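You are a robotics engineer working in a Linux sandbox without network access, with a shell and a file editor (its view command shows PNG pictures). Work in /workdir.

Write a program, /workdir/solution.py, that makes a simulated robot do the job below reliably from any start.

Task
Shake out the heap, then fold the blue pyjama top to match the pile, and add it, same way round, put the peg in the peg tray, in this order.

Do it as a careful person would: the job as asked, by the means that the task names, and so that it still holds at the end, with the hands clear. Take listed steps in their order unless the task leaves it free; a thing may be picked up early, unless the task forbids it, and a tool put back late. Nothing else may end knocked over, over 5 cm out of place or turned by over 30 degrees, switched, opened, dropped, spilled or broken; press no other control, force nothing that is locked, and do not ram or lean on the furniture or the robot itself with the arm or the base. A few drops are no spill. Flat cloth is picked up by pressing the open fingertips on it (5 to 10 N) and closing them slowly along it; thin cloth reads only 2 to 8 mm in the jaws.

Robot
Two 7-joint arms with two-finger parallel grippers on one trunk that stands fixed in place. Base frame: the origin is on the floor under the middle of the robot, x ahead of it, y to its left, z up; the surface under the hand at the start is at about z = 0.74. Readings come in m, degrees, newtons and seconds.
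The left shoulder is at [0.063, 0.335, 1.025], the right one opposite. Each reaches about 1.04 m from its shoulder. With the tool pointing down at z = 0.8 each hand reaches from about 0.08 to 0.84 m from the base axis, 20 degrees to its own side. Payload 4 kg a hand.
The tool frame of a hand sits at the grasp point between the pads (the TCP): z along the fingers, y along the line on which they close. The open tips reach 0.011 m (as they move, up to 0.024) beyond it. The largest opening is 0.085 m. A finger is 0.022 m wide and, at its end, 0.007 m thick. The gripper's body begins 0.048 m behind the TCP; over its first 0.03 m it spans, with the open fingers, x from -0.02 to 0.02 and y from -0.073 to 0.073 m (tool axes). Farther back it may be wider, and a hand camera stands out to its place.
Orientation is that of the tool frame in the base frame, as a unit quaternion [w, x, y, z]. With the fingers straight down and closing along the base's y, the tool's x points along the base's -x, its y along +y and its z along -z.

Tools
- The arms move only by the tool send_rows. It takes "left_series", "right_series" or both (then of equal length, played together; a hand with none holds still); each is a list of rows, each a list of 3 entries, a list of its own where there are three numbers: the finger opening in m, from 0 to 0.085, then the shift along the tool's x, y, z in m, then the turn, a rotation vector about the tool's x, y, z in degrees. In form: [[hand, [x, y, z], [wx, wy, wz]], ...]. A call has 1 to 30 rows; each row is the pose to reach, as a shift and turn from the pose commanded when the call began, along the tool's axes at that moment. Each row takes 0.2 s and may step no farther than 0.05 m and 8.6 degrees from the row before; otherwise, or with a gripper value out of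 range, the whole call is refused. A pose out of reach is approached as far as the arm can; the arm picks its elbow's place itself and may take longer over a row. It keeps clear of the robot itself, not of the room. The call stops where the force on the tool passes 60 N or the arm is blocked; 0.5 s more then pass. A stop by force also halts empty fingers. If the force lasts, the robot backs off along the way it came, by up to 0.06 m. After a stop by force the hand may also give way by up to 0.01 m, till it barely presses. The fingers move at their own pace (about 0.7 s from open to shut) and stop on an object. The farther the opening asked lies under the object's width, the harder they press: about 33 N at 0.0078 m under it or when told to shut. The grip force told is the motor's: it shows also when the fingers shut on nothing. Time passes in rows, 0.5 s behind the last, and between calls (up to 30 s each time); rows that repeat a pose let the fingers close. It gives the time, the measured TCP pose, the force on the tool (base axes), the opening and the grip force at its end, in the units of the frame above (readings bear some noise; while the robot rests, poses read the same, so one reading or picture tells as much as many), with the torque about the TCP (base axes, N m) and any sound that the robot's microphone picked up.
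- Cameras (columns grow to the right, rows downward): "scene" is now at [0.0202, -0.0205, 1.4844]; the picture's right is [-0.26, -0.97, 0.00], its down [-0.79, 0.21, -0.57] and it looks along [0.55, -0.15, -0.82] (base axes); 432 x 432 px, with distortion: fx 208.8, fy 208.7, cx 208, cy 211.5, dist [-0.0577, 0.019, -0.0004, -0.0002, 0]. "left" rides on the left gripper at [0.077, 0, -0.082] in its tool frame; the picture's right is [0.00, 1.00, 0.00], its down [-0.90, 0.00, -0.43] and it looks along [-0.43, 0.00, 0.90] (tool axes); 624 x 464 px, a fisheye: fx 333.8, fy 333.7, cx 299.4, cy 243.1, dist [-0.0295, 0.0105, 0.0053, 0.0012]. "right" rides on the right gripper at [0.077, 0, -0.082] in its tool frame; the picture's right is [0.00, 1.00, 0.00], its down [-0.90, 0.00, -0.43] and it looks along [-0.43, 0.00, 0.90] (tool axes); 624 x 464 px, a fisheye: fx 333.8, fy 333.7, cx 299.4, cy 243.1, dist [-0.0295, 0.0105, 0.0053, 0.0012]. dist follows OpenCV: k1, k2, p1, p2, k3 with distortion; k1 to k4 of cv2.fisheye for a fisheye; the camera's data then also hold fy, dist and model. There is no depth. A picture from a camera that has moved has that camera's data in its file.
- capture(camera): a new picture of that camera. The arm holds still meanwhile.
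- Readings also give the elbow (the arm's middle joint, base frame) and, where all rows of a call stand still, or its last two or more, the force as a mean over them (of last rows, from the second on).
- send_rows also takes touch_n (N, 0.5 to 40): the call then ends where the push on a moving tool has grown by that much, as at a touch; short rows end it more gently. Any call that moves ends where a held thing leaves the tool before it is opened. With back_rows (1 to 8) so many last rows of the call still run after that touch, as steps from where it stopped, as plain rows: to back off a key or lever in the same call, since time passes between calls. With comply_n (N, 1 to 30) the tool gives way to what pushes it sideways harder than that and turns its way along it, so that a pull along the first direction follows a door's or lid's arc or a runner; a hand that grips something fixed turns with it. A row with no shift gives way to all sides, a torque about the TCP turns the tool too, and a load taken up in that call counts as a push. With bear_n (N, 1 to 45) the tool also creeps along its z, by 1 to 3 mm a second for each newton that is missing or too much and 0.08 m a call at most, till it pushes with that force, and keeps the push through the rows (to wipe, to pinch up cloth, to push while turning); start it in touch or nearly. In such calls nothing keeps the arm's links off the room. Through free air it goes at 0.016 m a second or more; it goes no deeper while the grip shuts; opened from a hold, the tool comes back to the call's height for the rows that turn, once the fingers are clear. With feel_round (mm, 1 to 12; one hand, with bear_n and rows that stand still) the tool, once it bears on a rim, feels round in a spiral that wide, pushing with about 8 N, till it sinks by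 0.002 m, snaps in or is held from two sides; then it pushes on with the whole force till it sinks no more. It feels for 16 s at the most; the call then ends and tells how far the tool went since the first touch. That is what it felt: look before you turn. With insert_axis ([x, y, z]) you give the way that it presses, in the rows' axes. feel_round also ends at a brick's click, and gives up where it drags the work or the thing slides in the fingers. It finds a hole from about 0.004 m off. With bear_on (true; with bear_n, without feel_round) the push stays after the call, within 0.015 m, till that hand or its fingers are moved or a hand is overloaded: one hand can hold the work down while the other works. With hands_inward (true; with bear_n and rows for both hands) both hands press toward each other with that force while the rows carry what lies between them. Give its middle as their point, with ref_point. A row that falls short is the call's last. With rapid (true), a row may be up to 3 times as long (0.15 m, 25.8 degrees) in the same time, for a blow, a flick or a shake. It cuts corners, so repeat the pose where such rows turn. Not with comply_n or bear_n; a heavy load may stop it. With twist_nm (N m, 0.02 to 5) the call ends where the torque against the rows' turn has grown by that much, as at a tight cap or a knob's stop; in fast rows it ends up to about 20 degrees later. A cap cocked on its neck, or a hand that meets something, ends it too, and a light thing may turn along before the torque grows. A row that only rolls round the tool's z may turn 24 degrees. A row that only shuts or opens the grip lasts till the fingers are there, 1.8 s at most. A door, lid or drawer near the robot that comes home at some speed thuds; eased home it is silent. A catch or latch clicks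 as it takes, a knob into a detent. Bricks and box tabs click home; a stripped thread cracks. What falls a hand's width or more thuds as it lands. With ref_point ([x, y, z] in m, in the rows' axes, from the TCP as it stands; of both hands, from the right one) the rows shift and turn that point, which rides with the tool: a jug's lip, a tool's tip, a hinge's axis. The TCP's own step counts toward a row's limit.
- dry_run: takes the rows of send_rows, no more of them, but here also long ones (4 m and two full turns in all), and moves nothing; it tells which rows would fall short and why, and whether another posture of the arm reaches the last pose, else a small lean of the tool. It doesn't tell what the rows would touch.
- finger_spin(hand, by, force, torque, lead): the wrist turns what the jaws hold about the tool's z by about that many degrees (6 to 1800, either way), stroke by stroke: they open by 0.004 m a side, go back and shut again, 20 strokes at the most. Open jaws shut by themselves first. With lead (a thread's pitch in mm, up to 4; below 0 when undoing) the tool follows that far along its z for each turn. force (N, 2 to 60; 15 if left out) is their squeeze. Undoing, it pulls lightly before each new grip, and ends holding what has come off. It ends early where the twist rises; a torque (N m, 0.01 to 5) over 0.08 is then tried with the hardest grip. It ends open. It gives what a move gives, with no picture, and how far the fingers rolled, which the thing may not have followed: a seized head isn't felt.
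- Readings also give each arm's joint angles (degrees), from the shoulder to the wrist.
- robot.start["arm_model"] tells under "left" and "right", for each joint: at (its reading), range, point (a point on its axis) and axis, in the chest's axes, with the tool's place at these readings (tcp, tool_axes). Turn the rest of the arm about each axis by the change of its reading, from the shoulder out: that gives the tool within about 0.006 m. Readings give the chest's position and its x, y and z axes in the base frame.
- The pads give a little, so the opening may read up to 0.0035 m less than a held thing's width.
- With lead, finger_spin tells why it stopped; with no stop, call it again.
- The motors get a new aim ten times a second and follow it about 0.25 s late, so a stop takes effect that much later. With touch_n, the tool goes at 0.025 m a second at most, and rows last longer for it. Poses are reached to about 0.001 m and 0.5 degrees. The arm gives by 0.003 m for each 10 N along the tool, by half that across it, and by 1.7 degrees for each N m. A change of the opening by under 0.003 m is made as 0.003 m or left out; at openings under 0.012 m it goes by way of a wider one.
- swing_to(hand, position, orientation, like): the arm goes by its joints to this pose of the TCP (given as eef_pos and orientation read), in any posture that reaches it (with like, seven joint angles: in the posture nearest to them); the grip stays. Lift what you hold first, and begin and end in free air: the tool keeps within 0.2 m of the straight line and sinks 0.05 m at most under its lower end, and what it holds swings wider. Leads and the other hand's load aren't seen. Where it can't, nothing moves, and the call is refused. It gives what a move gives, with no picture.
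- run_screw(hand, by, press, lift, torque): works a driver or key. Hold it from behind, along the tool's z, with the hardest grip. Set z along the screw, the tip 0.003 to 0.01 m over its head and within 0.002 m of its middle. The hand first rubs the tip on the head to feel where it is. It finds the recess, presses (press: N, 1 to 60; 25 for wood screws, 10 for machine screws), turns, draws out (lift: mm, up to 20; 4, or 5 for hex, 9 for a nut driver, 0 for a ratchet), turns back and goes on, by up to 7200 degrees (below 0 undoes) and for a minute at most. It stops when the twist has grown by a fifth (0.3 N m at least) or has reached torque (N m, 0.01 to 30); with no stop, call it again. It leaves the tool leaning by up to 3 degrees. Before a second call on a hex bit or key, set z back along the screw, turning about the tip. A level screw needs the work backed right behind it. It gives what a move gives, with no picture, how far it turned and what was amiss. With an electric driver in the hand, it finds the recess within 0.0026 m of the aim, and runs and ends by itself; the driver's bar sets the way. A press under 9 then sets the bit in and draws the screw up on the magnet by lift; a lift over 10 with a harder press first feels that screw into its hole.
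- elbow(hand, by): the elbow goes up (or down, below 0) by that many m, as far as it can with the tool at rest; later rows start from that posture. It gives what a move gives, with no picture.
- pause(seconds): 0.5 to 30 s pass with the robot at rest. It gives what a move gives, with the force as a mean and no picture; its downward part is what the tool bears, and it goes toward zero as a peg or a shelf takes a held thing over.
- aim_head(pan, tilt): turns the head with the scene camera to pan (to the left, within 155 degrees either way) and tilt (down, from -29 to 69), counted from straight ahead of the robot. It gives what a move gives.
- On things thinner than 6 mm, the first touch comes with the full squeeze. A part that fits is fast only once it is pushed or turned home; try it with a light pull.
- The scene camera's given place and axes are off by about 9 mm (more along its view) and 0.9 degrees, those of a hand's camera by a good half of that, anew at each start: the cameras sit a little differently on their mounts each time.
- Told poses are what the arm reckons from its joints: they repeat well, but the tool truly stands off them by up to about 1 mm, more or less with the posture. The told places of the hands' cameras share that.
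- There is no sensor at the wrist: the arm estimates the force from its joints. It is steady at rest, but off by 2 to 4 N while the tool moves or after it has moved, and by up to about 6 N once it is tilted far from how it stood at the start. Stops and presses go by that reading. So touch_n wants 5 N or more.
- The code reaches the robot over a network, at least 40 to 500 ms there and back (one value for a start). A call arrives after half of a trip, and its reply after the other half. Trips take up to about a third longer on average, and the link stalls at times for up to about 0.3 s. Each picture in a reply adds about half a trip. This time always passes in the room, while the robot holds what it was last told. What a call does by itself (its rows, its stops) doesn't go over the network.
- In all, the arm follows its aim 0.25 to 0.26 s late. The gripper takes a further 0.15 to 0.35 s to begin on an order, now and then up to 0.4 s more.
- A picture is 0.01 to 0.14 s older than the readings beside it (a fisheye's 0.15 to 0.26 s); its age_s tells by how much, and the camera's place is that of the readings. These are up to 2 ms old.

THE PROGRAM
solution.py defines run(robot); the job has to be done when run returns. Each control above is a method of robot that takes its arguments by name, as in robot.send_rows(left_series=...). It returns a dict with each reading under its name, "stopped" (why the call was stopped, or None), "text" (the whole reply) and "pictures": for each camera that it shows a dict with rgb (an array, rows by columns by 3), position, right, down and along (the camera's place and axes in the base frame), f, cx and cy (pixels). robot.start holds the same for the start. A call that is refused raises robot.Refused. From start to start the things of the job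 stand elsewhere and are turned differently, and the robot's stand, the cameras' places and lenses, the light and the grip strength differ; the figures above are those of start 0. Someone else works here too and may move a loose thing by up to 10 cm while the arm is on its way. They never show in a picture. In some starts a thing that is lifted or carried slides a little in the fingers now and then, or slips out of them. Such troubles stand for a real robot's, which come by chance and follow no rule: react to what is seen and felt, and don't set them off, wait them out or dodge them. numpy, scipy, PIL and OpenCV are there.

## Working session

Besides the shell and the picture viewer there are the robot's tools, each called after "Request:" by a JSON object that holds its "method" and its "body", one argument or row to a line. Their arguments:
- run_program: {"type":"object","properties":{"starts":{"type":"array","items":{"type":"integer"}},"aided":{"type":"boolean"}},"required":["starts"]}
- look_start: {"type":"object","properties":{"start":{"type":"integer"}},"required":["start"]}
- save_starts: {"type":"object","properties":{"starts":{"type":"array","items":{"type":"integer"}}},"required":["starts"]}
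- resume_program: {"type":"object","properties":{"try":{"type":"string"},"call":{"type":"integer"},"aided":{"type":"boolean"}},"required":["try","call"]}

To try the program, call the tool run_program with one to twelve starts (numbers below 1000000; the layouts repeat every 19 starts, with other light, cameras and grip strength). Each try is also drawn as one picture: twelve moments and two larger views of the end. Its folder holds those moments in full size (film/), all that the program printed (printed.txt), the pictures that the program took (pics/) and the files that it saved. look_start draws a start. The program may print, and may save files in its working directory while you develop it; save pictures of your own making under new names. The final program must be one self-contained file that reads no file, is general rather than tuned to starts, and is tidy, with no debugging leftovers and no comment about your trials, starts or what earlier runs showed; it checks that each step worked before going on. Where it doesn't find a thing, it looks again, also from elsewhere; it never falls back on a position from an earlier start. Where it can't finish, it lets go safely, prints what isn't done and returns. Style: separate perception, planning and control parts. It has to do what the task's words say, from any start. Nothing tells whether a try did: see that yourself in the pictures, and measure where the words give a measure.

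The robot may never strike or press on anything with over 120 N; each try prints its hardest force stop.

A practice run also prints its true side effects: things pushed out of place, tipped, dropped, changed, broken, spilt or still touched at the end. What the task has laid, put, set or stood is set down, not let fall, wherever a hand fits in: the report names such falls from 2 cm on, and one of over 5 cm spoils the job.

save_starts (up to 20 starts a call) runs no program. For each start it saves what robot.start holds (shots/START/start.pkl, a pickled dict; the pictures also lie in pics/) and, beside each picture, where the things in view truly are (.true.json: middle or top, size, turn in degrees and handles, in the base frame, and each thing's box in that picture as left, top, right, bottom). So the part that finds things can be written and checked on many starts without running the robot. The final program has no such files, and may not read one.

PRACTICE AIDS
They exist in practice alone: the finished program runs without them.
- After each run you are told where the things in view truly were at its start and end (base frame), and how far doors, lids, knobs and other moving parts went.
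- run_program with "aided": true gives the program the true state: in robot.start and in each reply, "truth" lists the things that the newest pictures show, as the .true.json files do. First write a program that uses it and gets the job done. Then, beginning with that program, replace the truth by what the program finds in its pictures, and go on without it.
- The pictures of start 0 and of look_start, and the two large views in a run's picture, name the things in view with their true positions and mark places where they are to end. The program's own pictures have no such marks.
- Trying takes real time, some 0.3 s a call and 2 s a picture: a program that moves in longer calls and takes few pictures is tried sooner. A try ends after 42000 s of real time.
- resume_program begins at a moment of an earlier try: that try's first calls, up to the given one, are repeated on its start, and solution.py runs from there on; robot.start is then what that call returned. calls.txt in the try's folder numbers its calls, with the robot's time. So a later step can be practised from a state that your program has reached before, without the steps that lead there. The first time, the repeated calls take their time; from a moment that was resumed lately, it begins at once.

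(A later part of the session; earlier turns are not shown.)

```bash
cd /workdir && cat src/a_head.py src/e_task.py
```

```text
"""Shake out the blue pyjama top, fold it, add it to the pile, then put the peg in its tray.

The top is lifted, shaken and dragged out on the table until its hem shows. Held by the hem it is
laid flat on its front, collar toward the robot. Both sides are folded in and the hem is folded up
to the collar. Carrying the packet by its fold turns it over, so it reaches the pile front up.

Lengths are in m, angles in degrees; a height is counted from the table top.
"""
from collections import namedtuple
from contextlib import suppress
from itertools import product

import cv2
import numpy as np
from scipy import ndimage, optimize
from scipy.spatial import cKDTree
from scipy.spatial.transform import Rotation

HANDS = ('left', 'right')
SIDE = {'left': 1, 'right': -1}
TABLE_Z = 0.74
UP = np.array([0.0, 0.0, 1.0])
OPEN = 0.085
TIP = 0.024                                # the nearly shut fingertips reach this far beyond the TCP
EDGE_PINCH = 0.028, 0.009                  # jaw opening, and distance inside the cloth's edge, to take just that edge
DEEP_PINCH = 0.034, 0.018                  # the same, to take all the layers of a folded edge
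TUCK = 0.015, 0.005                        # how far inside the pile's width a side is folded, at the hem and at the sleeve
CAMERA = np.array([0.077, 0.0, -0.082])    # a hand camera's place in the tool frame

# The cut of half a pyjama top lying flat: u runs from the hem to the collar, w across.
CORNERS = {'hem': (0.0, 0.155), 'cuff': (0.325, 0.24), 'shoulder': (0.395, 0.138)}
CUT = {'hem': [(0.0, 0.0), CORNERS['hem']],
       'side': [CORNERS['hem'], (0.1, 0.159), (0.26, 0.161)],
       'armpit': [(0.265, 0.161), (0.25, 0.19)],
       'cuff': [(0.25, 0.19), CORNERS['cuff']],
       'sleeve': [CORNERS['cuff'], CORNERS['shoulder']],
       'shoulder': [CORNERS['shoulder'], (0.443, 0.055)],
       'collar': [(0.443, 0.055), (0.432, 0.028), (0.43, 0.0)]}


class Failed(Exception):
    """A step did not work; the text says what went wrong."""


def unit(degrees):
    return np.array([np.cos(np.radians(degrees)), np.sin(np.radians(degrees))])


def heading(vector):
    return np.degrees(np.arctan2(vector[1], vector[0]))


def wrapped(degrees, period=360):
    return (degrees + period / 2) % period - period / 2


def length(vectors):
    return np.linalg.norm(vectors, axis=-1)


def above(xy, height):
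    return np.r_[xy, TABLE_Z + height]


def spaced(line, step):
    """Points at even steps along a polyline."""
    line = np.asarray(line, float)
    way = np.r_[0, np.cumsum(length(np.diff(line, axis=0)))]
    stops = np.linspace(0, way[-1], int(way[-1] / step) + 1)
    return np.stack([np.interp(stops, way, column) for column in line.T], 1)


class Frame:
    """An origin on the table with axes u and w; u points along angle, w to the left of it."""

    def __init__(self, x, y, angle):
        self.origin, self.angle = np.array([x, y]), angle
        self.axes = np.array([unit(angle), unit(angle + 90)])

    def world(self, uw):
        return self.origin + np.asarray(uw) @ self.axes

    def local(self, xy):
        return (np.asarray(xy) - self.origin) @ self.axes.T


# ------------------------------------------------------------------------------------------ task

SHAKES, FOLDS = 30, 8    # how often these are tried at most
PATIENCE = 3000          # seconds after which the top is not folded anew


class Job:
    """The steps of the job; each looks at what it did before the next begins."""

    VIEWPOINTS = np.array([(0.45, 0.1), (0.45, -0.35), (0.45, 0.4), (0.45, -0.6), (0.7, 0.2), (0.7, -0.4), (0.3, -0.1)])

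    def __init__(self, robot):
        self.hands = Hands(robot)
        self.room = self.planner = None

    def find(self, name, near, altitude=0.58, height=None):
        """The patch of a thing: looked for round a point first, then all over the table."""
        found = None
        for xy in (np.asarray(near), *self.VIEWPOINTS):
            for _ in range(3):
                hand = 'left' if xy[1] > (-0.08 if name == 'top' else 0.08) else 'right'
                camera = self.hands.look_from(hand, self.hands.arms[hand].vantage(xy + (0, 0.02 * SIDE[hand]), altitude))
                patch = View(camera, height or LOOKS[name].height).find(name)
                if not patch:
                    break
                found = patch if not found or patch.whole or patch.area > found.area else found
                if patch.whole and length(patch.middle - xy) < 0.3 * altitude:
                    return patch
                xy = patch.better_viewpoint()
            if found:
                return found
            altitude = 0.58
        raise Failed(f'the {name} is nowhere to be seen')

    def calibrate(self, hand, name, xy, others):
        """Learn how a hand's camera sits from views of a thing and from other poses. Gives the corrected pictures."""
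        arm = self.hands.arms[hand]
        xy = xy + 0.04 * unit(heading(arm.shoulder[:2] - xy))
        poses = others + [camera_pose(xy, 0.45, 180 + arm.side * turn) for turn in (70, -110)]
        cameras = [self.hands.look_from(hand, pose) for pose in poses]
        self.hands.mount_error[hand] = mount_error(cameras, name)
        return [remounted(camera, self.hands.mount_error[hand]) for camera in cameras]

    def survey(self):
        """Calibrate both hand cameras and map the table."""
        left, right = (self.hands.arms[hand] for hand in HANDS)
        xy = self.find('pile', self.VIEWPOINTS[1]).middle
        cameras = self.calibrate('right', 'pile', xy, [right.vantage(xy + (dx, 0), 0.45, pitch=5) for dx in (-0.07, 0.12)])
        piles = [View(camera, LOOKS['pile'].height).find('pile') for camera in cameras]
        if not all(piles):
            raise Failed('the pile does not show from all sides')
        pile = read_pile(self.find('pile', piles[-1].middle, 0.45, outline_height(*piles[:2])))
        xy = self.find('top', self.VIEWPOINTS[0]).middle
        cameras = self.calibrate('left', 'top', xy, [left.vantage(xy + (0.14, 0.12), 0.55), left.vantage(xy - (0.14, 0), 0.45, pitch=0)])
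        views = [View(camera, 0) for camera in cameras]
        edge = np.vstack([view.table_edge() for view in views])
        if not len(edge):
            raise Failed("the table's edge does not show")
        self.room = Room(np.median(edge[:, 0]), views[0].sharp_outlines() | views[-1].sharp_outlines(), pile)
        self.planner = Planner(self.hands.arms, self.room)

    def look(self):
        return self.find('top', self.room.lane.world((self.room.depth - 0.22, 0)))

    def look_at_pile(self):
        pile = self.room.pile
        self.room.pile = read_pile(self.find('pile', pile.frame.origin, 0.45, pile.patch.view.height))

    def let_go(self):
        """Lay down the cloth that the hands hold, over the lane, and lift them clear."""
        hands = self.hands
        holding = [hand for hand in HANDS if hands.holds(hand)]
        empty = [hand for hand in HANDS if hand not in holding]
        hands.set_opening({hand: 0.04 for hand in empty if hands.opening[hand] < 0.03})
        for hand in empty:
            hands.raise_hand(hand, 0.17)
        tips = {hand: hands.fingertips(hand) for hand in holding}
        if any(tip[2] - TABLE_Z > self.room.support(tip[:2]) + 0.04 for tip in tips.values()):
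            middle = np.mean(list(tips.values()), 0)
            for hand in empty:
                hands.shift({hand: (0, 0.15 * SIDE[hand], 0)})
                with suppress(Failed):
                    hands.swing(hand, hands.rest_pose(hand))
            stations = above(self.room.spot(0.35), max(middle[2] - TABLE_Z, 0.3)), above(self.room.spot(0.15), 0.03)
            hands.move({hand: [hands.lower_to(hand, station + (tip - middle) * (0.6, 0.6, 0)) for station in stations]
                        for hand, tip in tips.items()})
        hands.set_opening(dict.fromkeys(holding, 0.04))
        for hand in holding:
            hands.raise_hand(hand, 0.17)

    def shake_out(self, kind, routes):
        """Lift the top, shake it and lay it down again."""
        hands = self.hands
        hands.pick_up(routes, 0.03 if kind == 'hem' else 0.033)
        hanging = 4 if kind == 'tip' else 5
        hands.carry(routes, 3, hanging)
        if kind not in ('tip', 'hem'):
            routes = hands.stretch(routes, hanging)
            hanging += 1
        hands.shake(routes, (0.05, 0, -0.03) if kind == 'hem' else (0, 0, -0.1))
        hands.carry(routes, hanging)
        hands.release(routes)

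    def spread_out(self, done):
        """Shake the top out till it lies flat on its front, collar toward the robot. Gives its patch and frame."""
        for attempt in range(SHAKES):
            try:
                lie = Lie(self.look())
                body = done and ready_to_fold(self.planner, lie, 0.6 if attempt < 12 else 0.35)
                if body:
                    return lie.top, body
                kind, routes = plan_shake(self.planner, lie, done)
                done.append(kind)
                self.shake_out(kind, routes)
            except Failed:
                self.let_go()
        raise Failed('the top never lay flat')

    def fold(self, top, body):
        """Fold the sides in and the hem up. Gives the packet's patch and the heading of its collar."""
        along = np.linspace(0.04, 0.36, 9)
        crease = self.room.pile.size[1] / 2 - np.interp(along, (0, 0.32), TUCK)
        for side in (1, -1):
            routes = self.planner.routes(ways_to_fold_side(self.room, top, body, side))
            self.hands.fold_over(routes, body.angle - 90 * side, EDGE_PINCH[0])
            top = self.look()
            if side == 1:
                body = fit_body(top, body, side)[0]
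            beyond = [(side * top.span(body, 0, u)).max() for u in along] - crease
            if beyond.max() > 0.024 or beyond.min() < -0.028:
                raise Failed('a side did not fold in straight')
        routes = self.planner.routes(ways_to_fold_in_half(top, body))
        self.hands.fold_over(routes, body.angle, DEEP_PINCH[0])
        top = self.find('top', body.world((0.33, 0)), 0.5, 0.015)
        if not is_square(top, body.angle, self.room.pile.size - 0.011):    # it spreads a little when it is carried
            raise Failed('the packet is not square')
        return top, body.angle

    def add_to_pile(self, top, collar):
        """Lay the packet on the pile, and lay it anew while it is not square on it."""
        hands, pile, aim = self.hands, self.room.pile, np.zeros(2)
        for _ in range(3):
            routes = self.planner.routes(ways_to_pile(self.room, top, *top.rectangle(collar), aim))
            collar = pile.frame.angle
            hands.pick_up(routes, 0.04, step=0.025)
            hands.carry(routes, 3, 5, step=0.025)
            hands.carry(routes, 5, step=0.03)
            hands.release(routes, stroke=-0.015 * unit(collar))
            top = self.find('top', pile.frame.origin, 0.45, pile.height + 0.008)
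            if not is_neat(top, pile):
                raise Failed('the packet does not lie neatly on the pile')
            edges = pile.frame.local(top.outline)
            edges = np.array([edges.min(0) + pile.size / 2, edges.max(0) - pile.size / 2])
            if np.abs(edges).max() < 0.021:
                return
            aim = aim - 0.7 * edges.mean(0).clip(-0.03, 0.03)
        raise Failed('the packet does not lie square on the pile')

    def fold_and_pile(self):
        self.survey()
        shakes = []
        for attempts_left in range(FOLDS - 1, -1, -1):
            flat = self.spread_out(shakes)
            try:
                packet = self.fold(*flat)
                self.look_at_pile()
                return self.add_to_pile(*packet)
            except Failed:
                if not attempts_left or self.hands.reading['time_s'] > PATIENCE:
                    raise
                self.let_go()

    def move_peg(self, peg, tray):
        """Take the peg and set it down in the tray, looking last thing before each descent."""
        hands = self.hands
        routes = self.planner.routes(ways_for_peg(peg, tray))
        (hand, route), = routes.items()
        over, grip, lifted, brought, floor, _ = route.poses
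        hands.reach(routes, 0.05)
        if not View(hands.picture(hand), peg.view.height).still_shows('peg', peg):
            raise Failed('the peg has been moved')
        hands.move({hand: [(grip[0] + 0.025 * UP, grip[1])]})
        hands.move({hand: [grip]}, step=0.005, touch_n=8)
        if not hands.is_at(hand, grip, 0.006, 3):
            raise Failed('the fingers met something over the peg')
        hands.set_opening({hand: 0})
        try:
            if not 0.008 < hands.width(hand) < 0.028:
                raise Failed('the fingers missed the peg')
            hands.carry(routes, 2, 4, step=0.03)
            if not View(hands.picture(hand), tray.view.height).still_shows('tray', tray):
                raise Failed('the tray has been moved')
            if not self.set_down(hand, floor):
                raise Failed('the peg met something over the tray')
        except Failed:
            if hands.holds(hand):
                hands.raise_hand(hand, 0.075)
                hands.move({hand: [lifted]}, step=0.03)
                self.set_down(hand, grip)
            raise
        hands.release(routes, 0.036)

    def set_down(self, hand, pose):
        """Lower the peg till it rests. Returns whether it got down to the table or to a thin floor on it."""
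        self.hands.move({hand: [(pose[0] + 0.04 * UP, pose[1])]}, step=0.02)
        for _ in range(2):
            self.hands.move({hand: [pose]}, step=0.005, touch_n=6)
            if self.hands.is_at(hand, pose, 0.009, 3):
                return True
        return False

    def put_peg_away(self):
        peg, tray, problem = (self.VIEWPOINTS[1],) * 2 + (None,)
        for _ in range(8):
            patches = self.find('tray', tray, 0.4), self.find('peg', peg, 0.4)
            tray, peg = (patch.middle for patch in patches)
            if (sample(patches[0].distance, patches[1].outline) < 0).all():
                return
            try:
                self.move_peg(*patches[::-1])
                peg = tray
            except Failed as failure:
                problem = failure
                self.hands.set_opening({hand: 0.036 for hand in HANDS if self.hands.opening[hand] == 0})
                self.let_go()
        raise Failed(f'the peg is not in the tray: {problem}')


def run(robot):
    job = Job(robot)
    steps = [('shaking out the top, folding it and adding it to the pile', job.fold_and_pile),
             ('putting the peg in its tray', job.put_peg_away)]
    try:
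        while steps:
            steps[0][1]()
            steps.pop(0)
    except Failed as failure:
        print(f'Not done: {"; ".join(name for name, _ in steps)} ({failure}).')
    with suppress(Failed):
        job.let_go()
        job.hands.go({})
```

```bash
cd /workdir && cat src/c_planning.py
```

```text
# -------------------------------------------------------------------------------------- planning

# Where a hand's fingertips go: its pinch, then the points it carries to, with the turn about the vertical at each.
# The jaws close along heading closing, give or take play. A rigid load keeps the lean that it was taken with.
# Over the way's last four legs the fingers are tilted by the rotation vector tilt.
Way = namedtuple('Way', 'points turns closing play rigid tilt', defaults=[False, np.zeros(3)])
# The tool's poses for a way (first over the pinch, last over the end) and the posture to begin in.
Route = namedtuple('Route', 'poses posture')
# What the top is taken by, and the points of its outline there; for the hem and the shoulders, the left hand's first.
Hold = namedtuple('Hold', 'kind points')


def fingers_down(yaw, lean=0.0):
    """Tool rotation(s): the jaws close along heading yaw + 90 and lean about that line."""
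    yaw, lean = np.broadcast_arrays(yaw, lean)
    return Rotation.from_euler('ZY', np.stack([yaw, 180 + lean], -1), degrees=True)


def camera_pose(xy, height, yaw, pitch=0.0):
    """Tool pose that holds the hand camera over a point, with that point in the free part of the picture."""
    rotation = Rotation.from_euler('y', -pitch, degrees=True) * fingers_down(yaw, 11)
    return above(xy, height) - rotation.apply(CAMERA), rotation


class Arm:
    """Kinematic model of one arm; every method works on a batch of postures."""

    RADII = np.array([0.05] * 3 + [0.07] + [0.05] * 4 + [0.055] + [0.045] * 3 + [0.03] * 2 + [0.02, 0.03, 0.04])
    TIP_BALL = 14
    COMFORT = np.array([30, 30, 30, 12, 40, 14, 25])    # joint margins below which a posture costs
    REACH = 0.3, 0.675                                  # easy distances of the wrist from the shoulder

    def __init__(self, start, hand):
        model = start['arm_model'][hand]
        chest, axes = np.array(start['chest position']), np.array(start['chest axes']).T
        self.side = SIDE[hand]
        self.rest = np.array(model['at'])
        self.low, self.high = np.array(model['range']).T
        self.low[3], self.high[3], self.low[5] = 18, self.high[3] + 4, -5    # no straight elbow or wrist
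        self.points = np.array(model['point']) @ axes.T + chest
        self.axes = np.array(model['axis']) @ axes.T
        self.axes /= length(self.axes)[:, None]
        self.tcp = axes @ model['tcp'] + chest
        self.tool = axes @ np.array(model['tool_axes']).T
        self.shoulder = self.points[1]
        self.hand_length = length(self.tcp - self.points[5]) + TIP

    def forward(self, joints):
        """TCP, tool axes, joint places and joint axes."""
        turn, shift = np.tile(np.eye(3), (len(joints), 1, 1)), np.zeros((len(joints), 3))
        points, axes = [], []
        for angles, point, axis in zip(np.radians(joints - self.rest).T, self.points, self.axes):
            points.append(turn @ point + shift)
            axes.append(turn @ axis)
            turn = turn @ Rotation.from_rotvec(angles[:, None] * axis).as_matrix()
            shift = points[-1] - turn @ point
        return turn @ self.tcp + shift, turn @ self.tool, np.stack(points, 1), np.stack(axes, 1)

    def follow(self, joints, position, rotation, steps=2):
        """Postures that the arm takes when it goes to nearby poses with the least joint motion."""
        for _ in range(steps):
            tcp, tool, points, axes = self.forward(joints)
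            error = np.hstack([position - tcp, 0.3 * (rotation * Rotation.from_matrix(tool).inv()).as_rotvec()])
            rates = np.concatenate([np.cross(axes, tcp[:, None] - points), 0.3 * axes], 2)
            step = (rates @ np.linalg.solve(rates.transpose(0, 2, 1) @ rates + 2e-4 * np.eye(6), error[..., None]))[..., 0]
            joints = joints + np.degrees(step) / np.maximum(1, 2 * np.abs(step).max(1))[:, None]
        return joints

    def posture(self, position, rotation, swivel):
        """Elbow-up postures for poses, with the elbow swung outward by swivel degrees."""
        bearing = heading((position - self.shoulder).T)
        yaw = heading(rotation.apply([0, 1, 0]).T) - 90
        roll = -self.side * wrapped(yaw - bearing - 180)
        joints = np.tile([0.0, 30, 0, 85, 0, 65, 0], (len(position), 1))
        joints[:, 0], joints[:, 2], joints[:, 4] = -self.side * bearing - 0.9 * swivel, -1.1 * swivel, 0.6 * swivel
        joints[:, 6] = np.clip(roll - 0.3 * swivel, -160, 160)
        return self.follow(joints, position, rotation, 12)

    def balls(self, joints):
        """Middles of the balls (of RADII) that stand for the links, the gripper and its camera."""
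        tcp, tool, points, _ = self.forward(joints)
        x, y, z = tool.transpose(2, 0, 1)
        shoulder, elbow, wrist = points[:, 1], points[:, 3], points[:, 5]
        return np.stack([shoulder + (elbow - shoulder) * t for t in (0.4, 0.6, 0.8, 1)]
                        + [elbow + (wrist - elbow) * t for t in (0.2, 0.4, 0.6, 0.8, 1)]
                        + [tcp - z * back for back in (0.24, 0.17, 0.11)]
                        + [tcp - z * 0.06 + y * out for out in (-0.03, 0.03)]
                        + [tcp, tcp - z * 0.09 + x * 0.077, tcp - z * 0.17 + x * 0.05], 1)

    def within_reach(self, tip, rotation):
        """The rotations, leant to or from the shoulder as little as lets the fingertips reach a point."""
        leans = np.array(sorted(range(-39, 72, 3), key=abs))
        tilts = Rotation.from_rotvec(leans[:, None] * np.r_[unit(heading(tip - self.shoulder) - 90), 0], degrees=True)
        wrists = tip - self.hand_length * np.einsum('lij,nj->nli', tilts.as_matrix(), rotation.apply(UP))
        distances = length(wrists - self.shoulder)
        return tilts[np.abs(distances - distances.clip(*self.REACH)).argmin(1)] * rotation

    def vantage(self, xy, height, yaw=None, pitch=20):
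        """A camera pose over a point, or as near to it as the arm easily reaches."""
        for share in np.arange(0, 0.8, 0.02):
            pose = camera_pose(xy + share * (self.shoulder[:2] - xy), height, 180 - 90 * self.side if yaw is None else yaw, pitch)
            if length(pose[0] - pose[1].apply(UP) * (self.hand_length - TIP) - self.shoulder) < self.REACH[1]:
                break
        return pose


class Room:
    """What stands on the table, and the free lane in which the top is folded; its u runs from the table's edge away from the robot."""

    def __init__(self, edge, outlines, pile):
        def cost(lane):
            laid = [lane.world((hem, 0) - cut) for hem in (0.46, self.depth + 0.025)]
            crowding = (np.maximum(0, 0.045 - self.clearance(laid)) ** 4).mean() ** 0.25
            return crowding + 0.04 * abs(lane.world((0.25, 0))[1] - 0.03) + 0.0002 * abs(lane.angle)

        self.pile = pile
        self.others = distance_to(outlines & (GRID_XY[..., 0] > edge + 0.1) & (pile.patch.distance > 0.14))
        self.depth = max(0.7 - edge, 0.455)    # how far up the lane the hem is laid
        cut = np.vstack([spaced(line, 0.02) * (1, share) for line in CUT.values() for share in (-1, 0, 1)]).clip(-0.22, (1, 0.22))
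        self.lane = min((Frame(edge + 0.1 * abs(unit(angle)[1]), y, angle)
                         for y, angle in product(np.arange(-0.1, 0.285, 0.01), range(-24, 25, 2))), key=cost)

    def clearance(self, xy):
        """Distance from the board under the pile, and from the other things less the gripper's girth."""
        board = (np.abs(self.pile.frame.local(xy)) - self.pile.size / 2).max(-1) - 0.028
        return np.minimum(sample(self.others, xy) - 0.04, board)

    def support(self, xy):
        """Height of what cloth lies on at a point."""
        return self.pile.height if sample(self.pile.patch.distance, [xy])[0] < 0.012 else 0.0

    def spot(self, u, gap=0.0):
        """The point at u nearest to the lane's middle round which hands that far apart come down freely."""
        def cost(w):
            return abs(w) + 5 * np.maximum(0, 0.04 - self.clearance(self.lane.world([(u, w - gap / 2), (u, w + gap / 2)]))).sum()

        return self.lane.world((u, min(np.arange(-0.1, 0.11, 0.01), key=cost)))

    def turn_to_face(self, points):
        """The turn that sets two points across the lane, the first on the left."""
        return wrapped(self.lane.angle + 90 - heading(points[0] - points[1]))

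    def gaps(self, balls):
        """Free space round the balls of an arm; things of unknown height count as 0.1 tall."""
        heights = balls[..., 2] - TABLE_Z
        over_table = heights + (np.arange(len(Arm.RADII)) == Arm.TIP_BALL)
        return np.minimum.reduce([over_table, np.maximum(sample(self.others, balls[..., :2]) - 0.01, heights - 0.1),
                                  np.maximum(sample(self.pile.patch.distance, balls[..., :2]), heights - self.pile.height)]) - Arm.RADII


class Planner:
    """Chooses how the hands are held along their ways: clear of joint limits, the room and each other."""

    Option = namedtuple('Option', 'cost balls route')

    def __init__(self, arms, room):
        self.arms, self.room = arms, room

    def options(self, hand, way):
        """The cheapest routes for one hand."""
        arm = self.arms[hand]
        offsets = [yaw for yaw in range(0, 360, 30) if abs(wrapped(yaw, 180)) <= way.play]
        leans = [(0, 1)] + list(product((-36, -24, -12, 12, 24, 36), (1,) if way.rigid else (1, 0)))
        offset, lean, kept, swivel = np.array([(o, *l, s) for o, l, s in product(offsets, leans, (0, 25, 50))], float).T
        points = [way.points[0] + 0.17 * UP, *way.points, way.points[-1] + 0.17 * UP]
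        poses = []
        for index, (point, turn) in enumerate(zip(points, [0, *way.turns, way.turns[-1]])):
            tilt = Rotation.from_rotvec(way.tilt * np.clip(1 + (index - len(way.points)) / 4, 0, 1), degrees=True)
            rotation = tilt * fingers_down(way.closing - 90 + offset + turn, lean * kept if index > 1 else lean)
            if index in (0, len(points) - 1) or (index > 1 and not way.rigid):
                rotation = arm.within_reach(point, rotation)
            lowest_edge = 0.011 * np.abs(rotation.apply([1, 0, 0])[:, 2:])
            poses.append((point - TIP * rotation.apply(UP) + lowest_edge * UP, rotation))
        postures = joints = arm.posture(*poses[0], swivel)
        strain, balls = 0, []
        for (start, first), (end, last) in zip(poses, poses[1:]):
            for t in (0.3, 0.65, 1):
                position = start + (end - start) * t
                joints = arm.follow(joints, position, first * Rotation.from_rotvec((first.inv() * last).as_rotvec() * t))
                balls.append(arm.balls(joints))
                margins = np.minimum(joints - arm.low, arm.high - joints)
                strain = np.maximum(strain, (np.maximum(0, 1 - margins / arm.COMFORT) ** 2).sum(1)
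                                    + 300 * np.maximum(0, length(balls[-1][:, arm.TIP_BALL] - position) - 0.002))
        balls = np.stack(balls, 1).astype(np.float32)
        gaps = self.room.gaps(balls).min((1, 2))
        crowding = np.maximum(0, 0.6 - gaps / 0.025) ** 2 + 400 * np.maximum(0, -0.008 - gaps)
        askew = (wrapped(offset, 180) / max(way.play, 1)) ** 2
        costs = strain + crowding + swivel / 400 + (lean / 45) ** 2 + (0.5 * askew + (lean / 35) ** 4 if way.play < 90 else 0.1 * askew)
        return [self.Option(costs[i], balls[i], Route([(p[i], r[int(i)]) for p, r in poses], postures[i]))
                for i in np.argsort(costs)[:48]]

    def cheapest(self, ways):
        """Cost and routes for the ways of one hand or of both."""
        options = {hand: self.options(hand, way) for hand, way in ways.items()}
        best, routes = np.inf, None
        for choice in sorted(product(*options.values()), key=lambda choice: sum(option.cost for option in choice)):
            cost = sum(option.cost for option in choice)
            if cost > best:
                break
            if len(choice) == 2:
                gap = (length(choice[0].balls[:, :, None] - choice[1].balls[:, None]) - Arm.RADII[:, None] - Arm.RADII).min()
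                cost += 1.5 * max(0, 1 - gap / 0.05) ** 2
            if cost < best:
                best, routes = cost, {hand: option.route for hand, option in zip(options, choice)}
        return best, routes

    def routes(self, alternatives, limit=6):
        """Routes per hand for the cheapest of some sets of ways."""
        cost, routes = min(map(self.cheapest, alternatives), key=lambda plan: plan[0], default=(np.inf, None))
        if cost > limit:
            raise Failed('the arms cannot reach there')
        return routes


def ready_to_fold(planner, lie, least_fit):
    """The top's frame if it lies flat on its front in the lane, collar toward the robot and both sides in reach; else None."""
    room = planner.room
    body, fit = fit_body(lie.top, lie.frame)
    placed = abs(wrapped(body.angle - room.lane.angle - 180)) < 20 and length(room.lane.local(body.origin) - (room.depth, 0)) < 0.09
    if placed and fit > least_fit and not lie.top.shows_print():
        with suppress(Failed):
            for side in (1, -1):
                planner.routes(ways_to_fold_side(room, lie.top, body, side), limit=4.5)
            return body
    return None


def open_edges(room, lie):
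    """The holds by an edge of the top whose both ends lie open, the most promising first.

    An edge that hung free lies flat, so each of them opens the next: a side, the shoulders, the hem.
    """
    if lie.top.area < 0.07:
        return []
    sides = (1, -1) if lie.top.shows_print() else (-1, 1)    # of the left and the right hand, to lay the top on its front
    (hems, hem_gaps), (shoulders, shoulder_gaps), (cuffs, cuff_gaps) = (
        zip(*(lie.corner(name, side) for side in sides)) for name in ('hem', 'shoulder', 'cuff'))
    hem_open = (lie.top.area > 0.09 and max(hem_gaps) < 0.052 and length(hems[0] - hems[1]) > 0.245
                and np.abs(sample(lie.top.distance, spaced(hems, 0.01))).max() < 0.025)
    by_hem = [Hold('hem', hems)] if hem_open else []
    by_shoulders = [Hold('shoulders', shoulders)] if max(shoulder_gaps) < 0.075 and length(shoulders[0] - shoulders[1]) > 0.2 else []
    by_side = [Hold('side', (hems[i], cuffs[i])) for i in np.argsort(np.add(hem_gaps, cuff_gaps))
               if hem_gaps[i] < 0.04 and cuff_gaps[i] < 0.07 and lie.shows('side', sides[i], 0.02) > 0.6]
    if hem_open and abs(room.turn_to_face(hems)) > 125:
        return by_side + [Hold('hem', hems[::-1])] + by_shoulders
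    return by_hem + (by_shoulders + by_side if max(shoulder_gaps) < 0.03 else by_side + by_shoulders)


def possible_holds(room, lie, done):
    """The holds to shake the top out by, best first; done lists the kinds that were used before."""
    top = lie.top
    if room.support(top.middle) and top.shows_print():    # a packet that is to be folded anew
        corners = room.pile.frame.world(room.pile.size * [(0.5, 0.45), (0.5, -0.45)])
        return [Hold('shoulders', [top.nearest(corner) for corner in corners])] + [Hold('tip', [tip]) for tip in outer_tips(top)]
    repeated = [kind for kind in done[-1:] if kind == 'side' or done[-2:] == [kind] * 2]
    holds = [hold for hold in open_edges(room, lie) if hold.kind not in repeated] if 'tip' in done[-11:] else []
    near = top.outline[room.lane.local(top.outline)[:, 0].argmin()]
    reach = length(top.outline - near)
    reach[top.tips(120)] += 0.04
    ends = near, top.outline[reach.argmax()]
    if done[-1:] == ['tip']:
        return holds + [Hold('ends', ends)] * bool(length(ends[0] - ends[1]) > 0.36) + [Hold('tip', ends[1:]), Hold('tip', ends[:1])]
    return holds + [Hold('tip', [tip]) for tip in outer_tips(top)]


def pair_ways(grips, closing, play, stations, **manner):
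    """Ways for two hands that hold cloth between them; a station is (middle, turn, gap, height)."""
    across = heading(grips['left'] - grips['right'])
    return {hand: Way([grips[hand]] + [above(middle + SIDE[hand] * gap / 2 * unit(across + turn), height)
                                       for middle, turn, gap, height in stations],
                      [0] + [station[1] for station in stations], closing, play, **manner) for hand in HANDS}


def raising(room, grips, goal, gap):
    """Three stations that lift the cloth clear to a goal, where the hands are side by side."""
    middle, line = (grips['left'] + grips['right'])[:2] / 2, grips['left'] - grips['right']
    turn = room.turn_to_face([grips[hand] for hand in HANDS])
    return [(0.9 * middle + 0.1 * goal, 0.1 * turn, min(gap, length(line)), 0.19),
            (0.45 * middle + 0.55 * goal, 0.55 * turn, gap, 0.38), (goal, turn, gap, 0.5)]


def grip_at(room, xy, height):
    return above(xy, room.support(xy) + height)


def ways_by_one_tip(room, top, hold):
    """Lift the top by a tip and drag it out toward the robot."""
    grip = top.inside(hold.points[0], 0.045)
    hang = room.spot(0.28)
    points = [grip_at(room, grip, 0.012), above(0.7 * grip + 0.3 * hang, 0.27), above(hang, 0.57)]
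    points += [above(room.spot(u), height) for u, height in ((0.56, 0.46), (0.4, 0.25), (0.08, 0.015))]
    return [{hand: Way(points, [0] * len(points), heading(grip - hold.points[0]), 90)} for hand in HANDS]


def ways_by_two_points(room, top, hold):
    """Lift the top by two points, stretch it and lay it out toward the robot."""
    orders = [order for order in (hold.points, hold.points[::-1]) if abs(room.turn_to_face(order)) < 125]
    alternatives = []
    for order in orders[:1 if hold.kind == 'shoulders' else 2]:
        grips = {hand: grip_at(room, top.inside(point, 0.045), 0.008) for hand, point in zip(HANDS, order)}
        line = grips['left'] - grips['right']
        widest = 0.48 if hold.kind == 'ends' else min(length(line) + 0.07, 0.48)
        aside = 0.02 * room.lane.axes[1] * (1 if order is hold.points else -1) * (hold.kind == 'side')    # the collar lies beyond the cuff
        stations = raising(room, grips, room.spot(0.3), min(length(line), 0.4) - 0.015)
        hang, turn = stations[-1][:2]
        stations += [(hang, turn, widest, 0.5), (room.spot(0.55) + aside, turn, widest, 0.39),
                     (room.spot(0.37) + aside, turn, widest, 0.23), (room.spot(0.1, widest) + aside, turn, widest, 0.013)]
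        alternatives.append(pair_ways(grips, heading(line) + 90, 90, stations))
    return alternatives


def ways_by_hem(room, top, hold):
    """Lift the top by its hem and lay it down away from the robot."""
    grips = {hand: grip_at(room, top.inside(point, 0.05), 0.005) for hand, point in zip(HANDS, hold.points)}
    line = grips['left'] - grips['right']
    gap = np.clip(0.255, length(line), length(line) + 0.026) + 0.004    # draws the wrinkles out of the hem
    stations = raising(room, grips, room.lane.world((room.depth - 0.42, 0)), gap)
    stations += [(room.lane.world((room.depth - back, 0)), stations[-1][1], gap, height)
                 for back, height in ((0.45, 0.44), (0.27, 0.31), (0.0, 0.012))]
    return [pair_ways(grips, heading(line) + 90, 60, stations)]


def plan_shake(planner, lie, done):
    """The best hold that the arms can reach, with their routes."""
    holds = possible_holds(planner.room, lie, done)
    for limit, hold in product((2.5, 6), holds):
        ways = {'tip': ways_by_one_tip, 'hem': ways_by_hem}.get(hold.kind, ways_by_two_points)
        with suppress(Failed):
            return hold.kind, planner.routes(ways(planner.room, lie.top, hold), limit)
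    raise Failed('the arms cannot reach the top')


def tipping(direction, degrees):
    """The tilt that lets the fingertips trail a hand going in a direction, so that the edge they hold falls flat."""
    return degrees * np.r_[unit(direction + 90), 0]


def fold_way(start, direction, travel, heights, play, tilt):
    """An arc from a pinch to a release."""
    points = [above(start + unit(direction) * travel * (1 - np.cos(t * np.pi)) / 2,
                    np.interp(t, (0, 1), heights) + 0.4 * travel * np.sin(t * np.pi)) for t in (0, 0.25, 0.5, 0.75, 1)]
    return Way(points, [0] * len(points), direction, play, tilt=tipping(direction, tilt))


def ways_to_fold_side(room, top, body, side):
    """Fold a side in at half the pile's width, by the hem's corner and the sleeve's tip."""
    inset = EDGE_PINCH[1]
    uw = body.local(top.points) * (1, side)
    outermost = uw[np.argmax(np.where(uw[:, 0] > 0.26, uw @ (0.3, 1), -1))]
    sleeve = uw[length(uw - outermost) < 0.04, 0].mean().clip(0.29, 0.35)
    ways = []
    for u, tuck, release, play in ((0.028, TUCK[0], 0.02, 30), (sleeve, TUCK[1], 0.028, 60)):
        w = (side * top.span(body, 0, u)).max() - inset
        w -= np.clip(0.025 - room.clearance([body.world((u, side * w))])[0], 0, 0.04)
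        travel = min(2 * (w - inset), w + 0.2) - room.pile.size[1] + 2 * tuck    # closing the jaws draws some cloth in
        if travel < 0.02:
            raise Failed('the top is too narrow to fold')
        ways.append(fold_way(body.world((u, side * w)), body.angle - 90 * side, travel, (0.004, release), play, 43))
    return [dict(zip(HANDS, order)) for order in (ways, ways[::-1])]


def end_grips(top, frame, inward, sideways):
    """Places (u, w) near both corners of the end from which u runs, by the hand that is nearer."""
    start = frame.local(top.outline)[:, 0].min()
    across = top.span(frame, 0, start + 0.035) + (sideways, -sideways)
    hands = HANDS if abs(wrapped(frame.angle)) > 90 else HANDS[::-1]
    return {hand: np.array([top.span(frame, 1, w)[0] + inward, w]) for hand, w in zip(hands, across)}


def ways_to_fold_in_half(top, body):
    """Bring the hem up along the middle of the strip, to just short of the collar."""
    hem, chest = (body.world((u, top.span(body, 0, u).mean())) for u in (0.035, 0.33))
    strip = Frame(*hem, heading(chest - hem))
    end = strip.local(top.outline)[:, 0].max() - 0.055
    return [{hand: fold_way(strip.world(grip), strip.angle, end - grip[0], (0.007, 0.03), 30, 25)
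             for hand, grip in end_grips(top, strip, DEEP_PINCH[1], 0.022).items()}]


def ways_to_pile(room, top, packet, size, aim):
    """Lift the packet by its fold, set its collar on the pile and lay the rest down front up, at aim in the pile's frame."""
    pile = room.pile
    grips = {hand: grip_at(room, packet.world(grip), 0.015) for hand, grip in end_grips(top, packet, 0.012, 0.028).items()}
    middle, gap = (grips['left'] + grips['right'])[:2] / 2, length(grips['left'] - grips['right'])
    turn, hang, ahead = wrapped(pile.frame.angle - packet.angle, 180), size[0] - 0.032, unit(packet.angle)
    end = 0.021 - size[0] / 2
    stations = [(middle + 0.05 * ahead, 0, gap, room.support(middle) + 0.12), (middle + 0.12 * ahead, 0, gap, pile.height + hang + 0.065)]
    stations += [(pile.frame.world(aim + (u, 0)), turn, gap, pile.height + height) for u, height in
                 ((0.122, hang + 0.065), (0.096, hang - 0.005), (0.006, 0.62 * hang), (end + 0.03, 0.05), (end, 0.018))]
    return [pair_ways(grips, packet.angle, 30, stations, tilt=tipping(pile.frame.angle + 180, 30))]


def ways_for_peg(peg, tray):
    """Take the peg across its middle and bring it low over the tray's rim, to lie along the tray."""
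    start, goal = peg.rectangle()[0], tray.rectangle()[0]
    points = [above(start.origin, 0.003), above(start.origin, 0.075), above(goal.origin, 0.075), above(goal.origin, 0.003)]
    turn = wrapped(goal.angle - start.angle, 180)
    return [{hand: Way(points, [0, 0, by, by], start.angle + 90, 0, rigid=True)}
            for hand in HANDS for by in (turn, turn - np.copysign(180, turn))]
```

```bash
cd /workdir && cat src/b_perception.py
```

```text
# ------------------------------------------------------------------------------------ perception

CELL, GRID, CORNER = 0.002, (500, 750), np.array([1.05, 0.7])
GRID_XY = CORNER - np.indices(GRID).transpose(1, 2, 0) * CELL

# What a thing looks like: a test on its red and blue (see View), its least and largest area, its outline's height.
Looks = namedtuple('Looks', 'test least most height')
LOOKS = {'top': Looks(lambda red, blue: (blue - red > 0.42) & (blue > -0.28 * red), 0.006, 0.3, 0.004),
         'pile': Looks(lambda red, blue: (blue < -0.2) & (red < -0.3 * blue) & (red > -0.3), 0.006, 0.1, 0.04),
         'peg': Looks(lambda red, blue: (red > 0.35) & (blue > -0.2), 0.0002, 0.003, 0.012),
         'tray': Looks(lambda red, blue: (red < -0.6) & (np.abs(blue) < -0.28 * red), 0.002, 0.03, 0.03),
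         'print': Looks(lambda red, blue: (blue < -0.07) & (blue + red < -0.14) & (red < 0.06), 0.00016, 0.005, 0.004)}

Pile = namedtuple('Pile', 'frame size height patch')    # u points to the collar


def sample(grid, xy):
    """Values of a table map at points of the base frame."""
    cells = np.moveaxis((CORNER - np.asarray(xy)) / CELL, -1, 0)
    values = ndimage.map_coordinates(grid, cells.reshape(2, -1), float, order=1, mode='nearest')
    return values.reshape(cells.shape[1:])


def distance_to(mask):
    return cv2.distanceTransform((~mask).astype(np.uint8), cv2.DIST_L2, cv2.DIST_MASK_PRECISE).clip(0, 1000) * CELL


def project(camera, points):
    """Pixels at which a fisheye camera shows points."""
    x, y, z = np.moveaxis((points - camera['position']) @ camera['axes'].T, -1, 0)
    radius = np.hypot(x, y) + 1e-9
    angle = np.arctan2(radius, z)
    scale = angle * (1 + sum(k * angle ** (2 * n + 2) for n, k in enumerate(camera['dist']))) / radius
    return np.stack([camera['f'] * x * scale + camera['cx'], camera['fy'] * y * scale + camera['cy']], -1)


def clear_pixels(camera, position, rotation, opening):
    """The part of a hand camera's picture that the lens covers and the gripper leaves free."""
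    clear = np.zeros(camera['rgb'].shape[:2], np.uint8)
    cv2.circle(clear, (round(camera['cx']), round(camera['cy'])), round(camera['f']), 1, -1)
    clear[:3] = clear[-3:] = clear[:, :3] = clear[:, -3:] = 0
    finger = (-0.016, 0.016), (opening / 2 - 0.006, opening / 2 + 0.014), (-0.035, 0.028 - 0.14 * opening)
    linkage = (-0.02, 0.022), (opening / 4, 0.08), (-0.06, -0.018)
    body = (-0.03, 0.03), (0.0, 0.04), (-0.07, -0.04)
    for (xs, ys, zs), side in product((finger, linkage, body), (1, -1)):
        pixels = project(camera, position + rotation.apply(list(product(xs, side * np.linspace(*ys, 4), zs))))
        cv2.fillConvexPoly(clear, cv2.convexHull(pixels.astype(np.int32)), 0)
    return clear


def remounted(camera, error):
    """The camera's data with a shift and a turn along its own axes put right."""
    return {**camera, 'position': camera['position'] + error[:3] @ camera['axes'],
            'axes': Rotation.from_rotvec(error[3:]).as_matrix() @ camera['axes']}


class View:
    """A picture redrawn as a map of the level plane at a height."""

    def __init__(self, camera, height):
        self.camera, self.height = camera, height
        pixels = project(camera, np.dstack([GRID_XY, np.full(GRID, TABLE_Z + height)])).astype(np.float32)
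        self.rgb = cv2.remap(camera['rgb'], pixels, None, cv2.INTER_LINEAR)
        self.seen = cv2.remap(camera['clear'], pixels, None, cv2.INTER_NEAREST) > 0
        red, green, blue = np.log(cv2.GaussianBlur(self.rgb.astype(np.float32), (0, 0), 0.8) + 4).transpose(2, 0, 1)
        red, blue = red - green, blue - green
        table = self.seen & (np.abs(red - 0.07) < 0.2) & (np.abs(blue + 0.1) < 0.22)
        table &= (length(GRID_XY - camera['position'][:2]) < 0.45) & (self.rgb.max(2) < 250)
        if table.sum() < 500:
            raise Failed('the camera does not show the table')
        table &= green >= np.percentile(green[table], 60)
        # Brightness and colour as log ratios to the table top, which cancels the light's cast.
        self.light, self.red, self.blue = (c - np.median(c[table]) for c in (green, red, blue))

    def colour(self, name):
        mask = LOOKS[name].test(self.red, self.blue) & self.seen & (self.light > -2.3)
        if name == 'pile':                 # where the red is burnt out, the wooden board looks pale yellow too
            mask &= (self.rgb[..., 0] < 247) | (self.blue < -0.28)
        gap = 9 if name == 'peg' else 3    # the peg's spring parts its colour in two
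        return cv2.morphologyEx(cv2.medianBlur(mask.astype(np.uint8), 3), cv2.MORPH_CLOSE, np.ones((gap, gap))) > 0

    def find(self, name):
        """The largest patch that looks like the thing, or None."""
        contours = cv2.findContours(self.colour(name).astype(np.uint8), cv2.RETR_EXTERNAL, cv2.CHAIN_APPROX_NONE)[0]
        contours = [c for c in contours if LOOKS[name].least < cv2.contourArea(c) * CELL ** 2 < LOOKS[name].most]
        return Patch(self, max(contours, key=cv2.contourArea)) if contours else None

    def still_shows(self, name, patch):
        """Whether a thing lies where an earlier view had it, as far as this view reaches."""
        now = self.colour(name)
        return now.sum() > 0.2 * len(patch.points) and (patch.distance[now] < 0.007).mean() > 0.9

    def table_edge(self):
        """Points along the near edge of the table; none if it does not show."""
        usable = distance_to(~self.seen) > 0.01
        drop = -np.gradient(cv2.GaussianBlur(np.exp(self.light), (0, 0), 1.5), axis=0) * usable
        share = (ndimage.maximum_filter1d(drop, 7, axis=0) > 0.03).sum(1) / np.maximum(usable.sum(1), 120)
        if share[:-16].max() <= 0.7:
            return np.zeros((0, 2))
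        first = np.argmax(share > 0.7)
        band = drop[first:first + 14]
        columns = np.flatnonzero(band.max(0) > 0.03)
        rows = first + band.argmax(0)[columns]
        before, peak, after = (drop[rows + k, columns] for k in (-1, 0, 1))
        rows = rows + np.clip(0.5 * (before - after) / (before - 2 * peak + after - 1e-9), -1, 1)
        points = CORNER - np.c_[rows, columns] * CELL
        return points[np.abs(points[:, 0] - np.median(points[:, 0])) < 0.004]

    def sharp_outlines(self):
        """The long, crisp outlines of things other than the top; shadows are softer."""
        slope = np.hypot(*np.gradient(cv2.GaussianBlur(self.light, (0, 0), 1.0)))
        crisp = slope - cv2.GaussianBlur(slope, (0, 0), 4) > 0.012
        crisp &= (distance_to(~self.seen) > 0.01) & (distance_to(self.colour('top')) > 0.06)
        _, labels, boxes, _ = cv2.connectedComponentsWithStats(crisp.astype(np.uint8))
        return crisp & (length(boxes[:, 2:4]) * CELL > 0.07)[labels]


class Patch:
    """The area that one thing covers in a view. Its outline runs anticlockwise in steps of CELL."""

    def __init__(self, view, contour):
        self.view = view
        self.mask = cv2.drawContours(np.zeros(GRID, np.uint8), [contour], -1, 1, -1) > 0
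        line = ndimage.gaussian_filter1d(CORNER - contour[:, 0, ::-1] * CELL, 1.2, axis=0, mode='wrap')
        self.outline = spaced(np.vstack([line, line[:1]]), CELL)[:-1]
        self.points = GRID_XY[self.mask]
        self.middle = self.points.mean(0)
        self.area = len(self.points) * CELL ** 2
        self.distance = distance_to(self.mask) - distance_to(~self.mask)
        self.cut_off = GRID_XY[~view.seen & (self.distance < 0.005)]
        self.whole = not len(self.cut_off)

    def better_viewpoint(self):
        """The middle of the patch, reckoning with more of it where the view cuts it off."""
        middle = (self.outline.min(0) + self.outline.max(0)) / 2
        return middle if self.whole else middle + 0.04 * unit(heading(self.cut_off.mean(0) - middle))

    def rectangle(self, angle=None):
        """Frame and size of the smallest rectangle round the patch; u lies nearest to angle, or along the long side."""
        middle, size, turned = cv2.minAreaRect(self.outline.astype(np.float32))
        angle = turned + 90 * (size[1] > size[0]) if angle is None else angle + wrapped(turned - angle, 90)
        frame = Frame(*middle, angle)
        return frame, np.ptp(frame.local(self.outline), axis=0) + CELL

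    def span(self, frame, axis, at):
        """Least and greatest other coordinate of the patch where its u (axis 0) or w (axis 1) has a value."""
        local = frame.local(self.points)
        across = local[np.abs(local[:, axis] - at) < 0.007, 1 - axis]
        if not len(across):
            raise Failed('the top does not lie as it should')
        return np.array([across.min(), across.max()])

    def nearest(self, xy):
        return self.outline[length(self.outline - xy).argmin()]

    def inside(self, xy, radius):
        """Middle of the part of the patch that lies round a point of its outline."""
        return self.points[length(self.points - xy) < radius].mean(0)

    def tips(self, widest):
        """Indices of the outline's outward corners that are sharper than widest."""
        back, ahead = (np.roll(self.outline, k, 0) - self.outline for k in (15, -15))
        angles = ndimage.gaussian_filter1d((heading(back.T) - heading(ahead.T)) % 360, 1, mode='wrap')
        return np.flatnonzero((angles == ndimage.minimum_filter1d(angles, 17, mode='wrap')) & (angles < widest))

    def stitched(self):
        """For each point of the outline, whether a dark line of stitches runs just inside it."""
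        inward = unit(heading((np.roll(self.outline, -6, 0) - np.roll(self.outline, 6, 0)).T) + 90).T
        light = sample(self.view.light, self.outline[:, None] + inward[:, None] * np.arange(0.005, 0.028, 0.001)[:, None])
        light = ndimage.uniform_filter1d(light, 15, axis=0, mode='wrap')
        return (np.minimum(light[:, :-10], light[:, 10:]) - light[:, 5:-5]).max(1) > 0.03

    def shows_print(self):
        """Whether the yellow moon on the top's front shows."""
        within = distance_to(self.distance > 0.04) > 0.052
        return (self.view.colour('print') & within).sum() * CELL ** 2 > LOOKS['print'].least


def mount_error(cameras, name):
    """How a hand camera truly sits on its mount.

    All pictures must agree on the table's edge, and the last two, taken from one point half a turn
    apart, also on the middle of a thing.
    """
    def seen_anew(camera, error, xy, height):
        rays = (np.c_[xy, np.full(len(xy), TABLE_Z + height)] - camera['position']) @ camera['axes'].T
        camera = remounted(camera, error)
        rays = rays @ camera['axes']
        return (camera['position'] + rays * (TABLE_Z + height - camera['position'][2]) / rays[:, 2:])[:, :2]

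    def misfits(error):
        parts = [error / [0.005, 0.005, 0.01, 0.007, 0.007, 0.005]]
        if edges:
            x = np.concatenate([seen_anew(camera, error, points, 0)[:, 0] for camera, points in edges])
            parts.append((x - x.mean()) / 0.002)
        if all(patch and patch.whole for patch in pair):
            first, second = (seen_anew(p.view.camera, error, p.middle[None], p.view.height)[0] for p in pair)
            parts.append((first - second) / 0.0005)
        return np.concatenate(parts)

    edges = [(camera, View(camera, 0).table_edge()) for camera in cameras]
    edges = [(camera, points[::len(points) // 12]) for camera, points in edges if len(points) > 50]
    pair = [View(camera, LOOKS[name].height).find(name) for camera in cameras[-2:]]
    return optimize.least_squares(misfits, np.zeros(6), x_scale=0.01, loss='soft_l1').x


def outline_height(first, second):
    """The height at which two views from different places agree on the middle of a thing."""
    slopes = [(p.view.camera['position'][:2] - p.middle) / (p.view.camera['position'][2] - TABLE_Z - p.view.height)
              for p in (first, second)]
    closing = slopes[0] - slopes[1]
    return first.view.height + (second.middle - first.middle) @ closing / (closing @ closing)


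def read_pile(patch):
    """The pile's rectangle; its collar is at the end with the darker seams."""
    frame, size = patch.rectangle()
    seams = np.abs(patch.view.light - cv2.GaussianBlur(patch.view.light, (0, 0), 3))
    spots = np.array(list(product(np.linspace(0.2, 0.38, 20), np.linspace(-0.25, 0.25, 30)))) * size
    ahead, behind = (sample(seams, frame.world(spots * end)).mean() for end in (1, -1))
    frame = Frame(*frame.origin, wrapped(frame.angle + 180 * (behind > ahead)))
    return Pile(frame, size + 0.004, patch.view.height + 0.01, patch)    # its rounded edges lose their colour


class Lie:
    """How the top lies: its cut is put over it where most of their outlines, and the stitches along them, agree."""

    def __init__(self, top):
        self.top = top
        cut, along, seams = [], [], []
        for (name, line), side in product(CUT.items(), (1, -1)):
            points = spaced(line, 0.009) @ (1, 1j * side)    # points and turns of the plane as complex numbers
            cut += list((points[1:] + points[:-1]) / 2)
            along += list(-side * np.diff(points) / abs(np.diff(points)))
            seams += [name in ('hem', 'cuff', 'collar')] * (len(points) - 1)
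        cut, along, seams = np.array(cut), np.array(along), np.array(seams)
        outline = top.outline @ (1, 1j)
        ahead = np.exp(1j * np.angle(np.roll(outline, -5) - np.roll(outline, 5)))
        turns = ahead[::7, None] / along[::2]
        origins, turns = (outline[::7, None] - turns * cut[::2]).reshape(-1, 1), turns.reshape(-1, 1)

        gaps, near = self.nearest(outline, origins + turns * cut)
        agreement = np.exp(-(gaps / 0.012) ** 2) * np.maximum(0, (turns * along / ahead[near]).real) ** 4
        agreement *= np.where(top.stitched()[near], np.where(seams, 2, 0.3), np.where(seams, 0.5, 1))
        local = (outline[::7] - origins) / turns
        gaps, near = self.nearest(cut, local)
        beyond = np.clip(gaps / 0.04 - 0.4, 0, 1) * (((local - cut[near]) / along[near]).imag < 0)
        best = np.argmax(agreement.sum(1) - 1.5 * beyond.sum(1))
        self.frame = Frame(origins[best, 0].real, origins[best, 0].imag, np.degrees(np.angle(turns[best, 0])))

    @staticmethod
    def nearest(points, queries):
        return cKDTree(np.c_[points.real, points.imag]).query(np.stack([queries.real, queries.imag], -1))

    def corner(self, name, side):
        """The outline's point nearest to where a corner of the cut belongs, and how far from there it is."""
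        place = self.frame.world(np.multiply(CORNERS[name], (1, side)))
        return self.top.nearest(place), length(self.top.nearest(place) - place)

    def shows(self, name, side, within):
        """The share of an edge of the cut that lies on the outline."""
        return (np.abs(sample(self.top.distance, self.frame.world(spaced(CUT[name], 0.01) * (1, side)))) < within).mean()


def fit_body(top, guess, folded=0):
    """Fit the cut closely, but for the sleeves and a side that is folded in. Gives its frame and how well its worst part fits."""
    def gaps(pose, points):
        shear, stretch = pose[3:]
        return sample(top.distance, Frame(*pose[:3]).world(points @ [[1 + stretch, 0], [shear, 1]]))

    lines = CUT['hem'], CUT['side'], CUT['shoulder'] + CUT['collar']
    parts = [spaced(line, step) * (1, side) for line, step in zip(lines, (0.01, 0.012, 0.004)) for side in (1, -1)]
    parts = [part[part[:, 1] * folded < 0.07] for part in parts]
    start, units, points = np.r_[guess.origin, guess.angle, 0, 0], np.array([0.01, 0.01, 3, 0.03, 0.02]), np.vstack(parts)
    pose = start + units * optimize.least_squares(lambda change: np.r_[gaps(start + units * change, points), 0.005 * change[3:]],
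                                                  np.zeros(5), loss='soft_l1', f_scale=0.005).x
    return Frame(*pose[:3]), min((np.abs(gaps(pose, part)) < 0.015).mean() for part in parts if len(part)) * (pose[4] > -0.07)


def outer_tips(top):
    """Corners of the outline, those that stick out most first."""
    tips = top.outline[top.tips(120)]
    return sorted(tips if len(tips) else top.outline, key=lambda tip: -length(tip - top.middle))


def neckline(top, frame, size):
    """Where on a packet the curved seam of the collar has its lowest point (u, w), and how dark it is."""
    darkness = cv2.GaussianBlur(top.view.light, (0, 0), 3) - top.view.light
    across = np.linspace(-0.05, 0.05, 31)
    seam = np.c_[0.07 - np.sqrt(0.07 ** 2 - across ** 2), across]
    places = np.array(list(product(size[0] / 2 - np.arange(0.035, 0.11, 0.002), np.arange(-0.04, 0.041, 0.002))))
    scores = sample(darkness * (top.distance < -0.008), frame.world(places[:, None] + seam)).clip(-0.1, 0.1).mean(1)
    return places[scores.argmax()], scores.max()


def is_square(top, angle, wanted):
    """Whether a packet has straight edges and the size that is wanted."""
    frame, size = top.rectangle(angle)
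    sides = np.abs([top.span(frame, 0, u) for u in np.linspace(-0.4, 0.35, 16) * size[0]])
    return np.abs(size - wanted).max() < 0.023 and top.area > 0.84 * size.prod() and (sides - np.median(sides, 0)).max() < 0.011


def is_neat(top, pile):
    """Whether the packet on the pile is square and shows its front, with the collar in the middle of its end."""
    frame, size = top.rectangle(pile.frame.angle)
    (u, w), darkness = neckline(top, frame, size)
    return is_square(top, frame.angle, pile.size) and top.shows_print() and darkness > 0.025 and abs(w) < 0.015 and u > size[0] / 2 - 0.088
```

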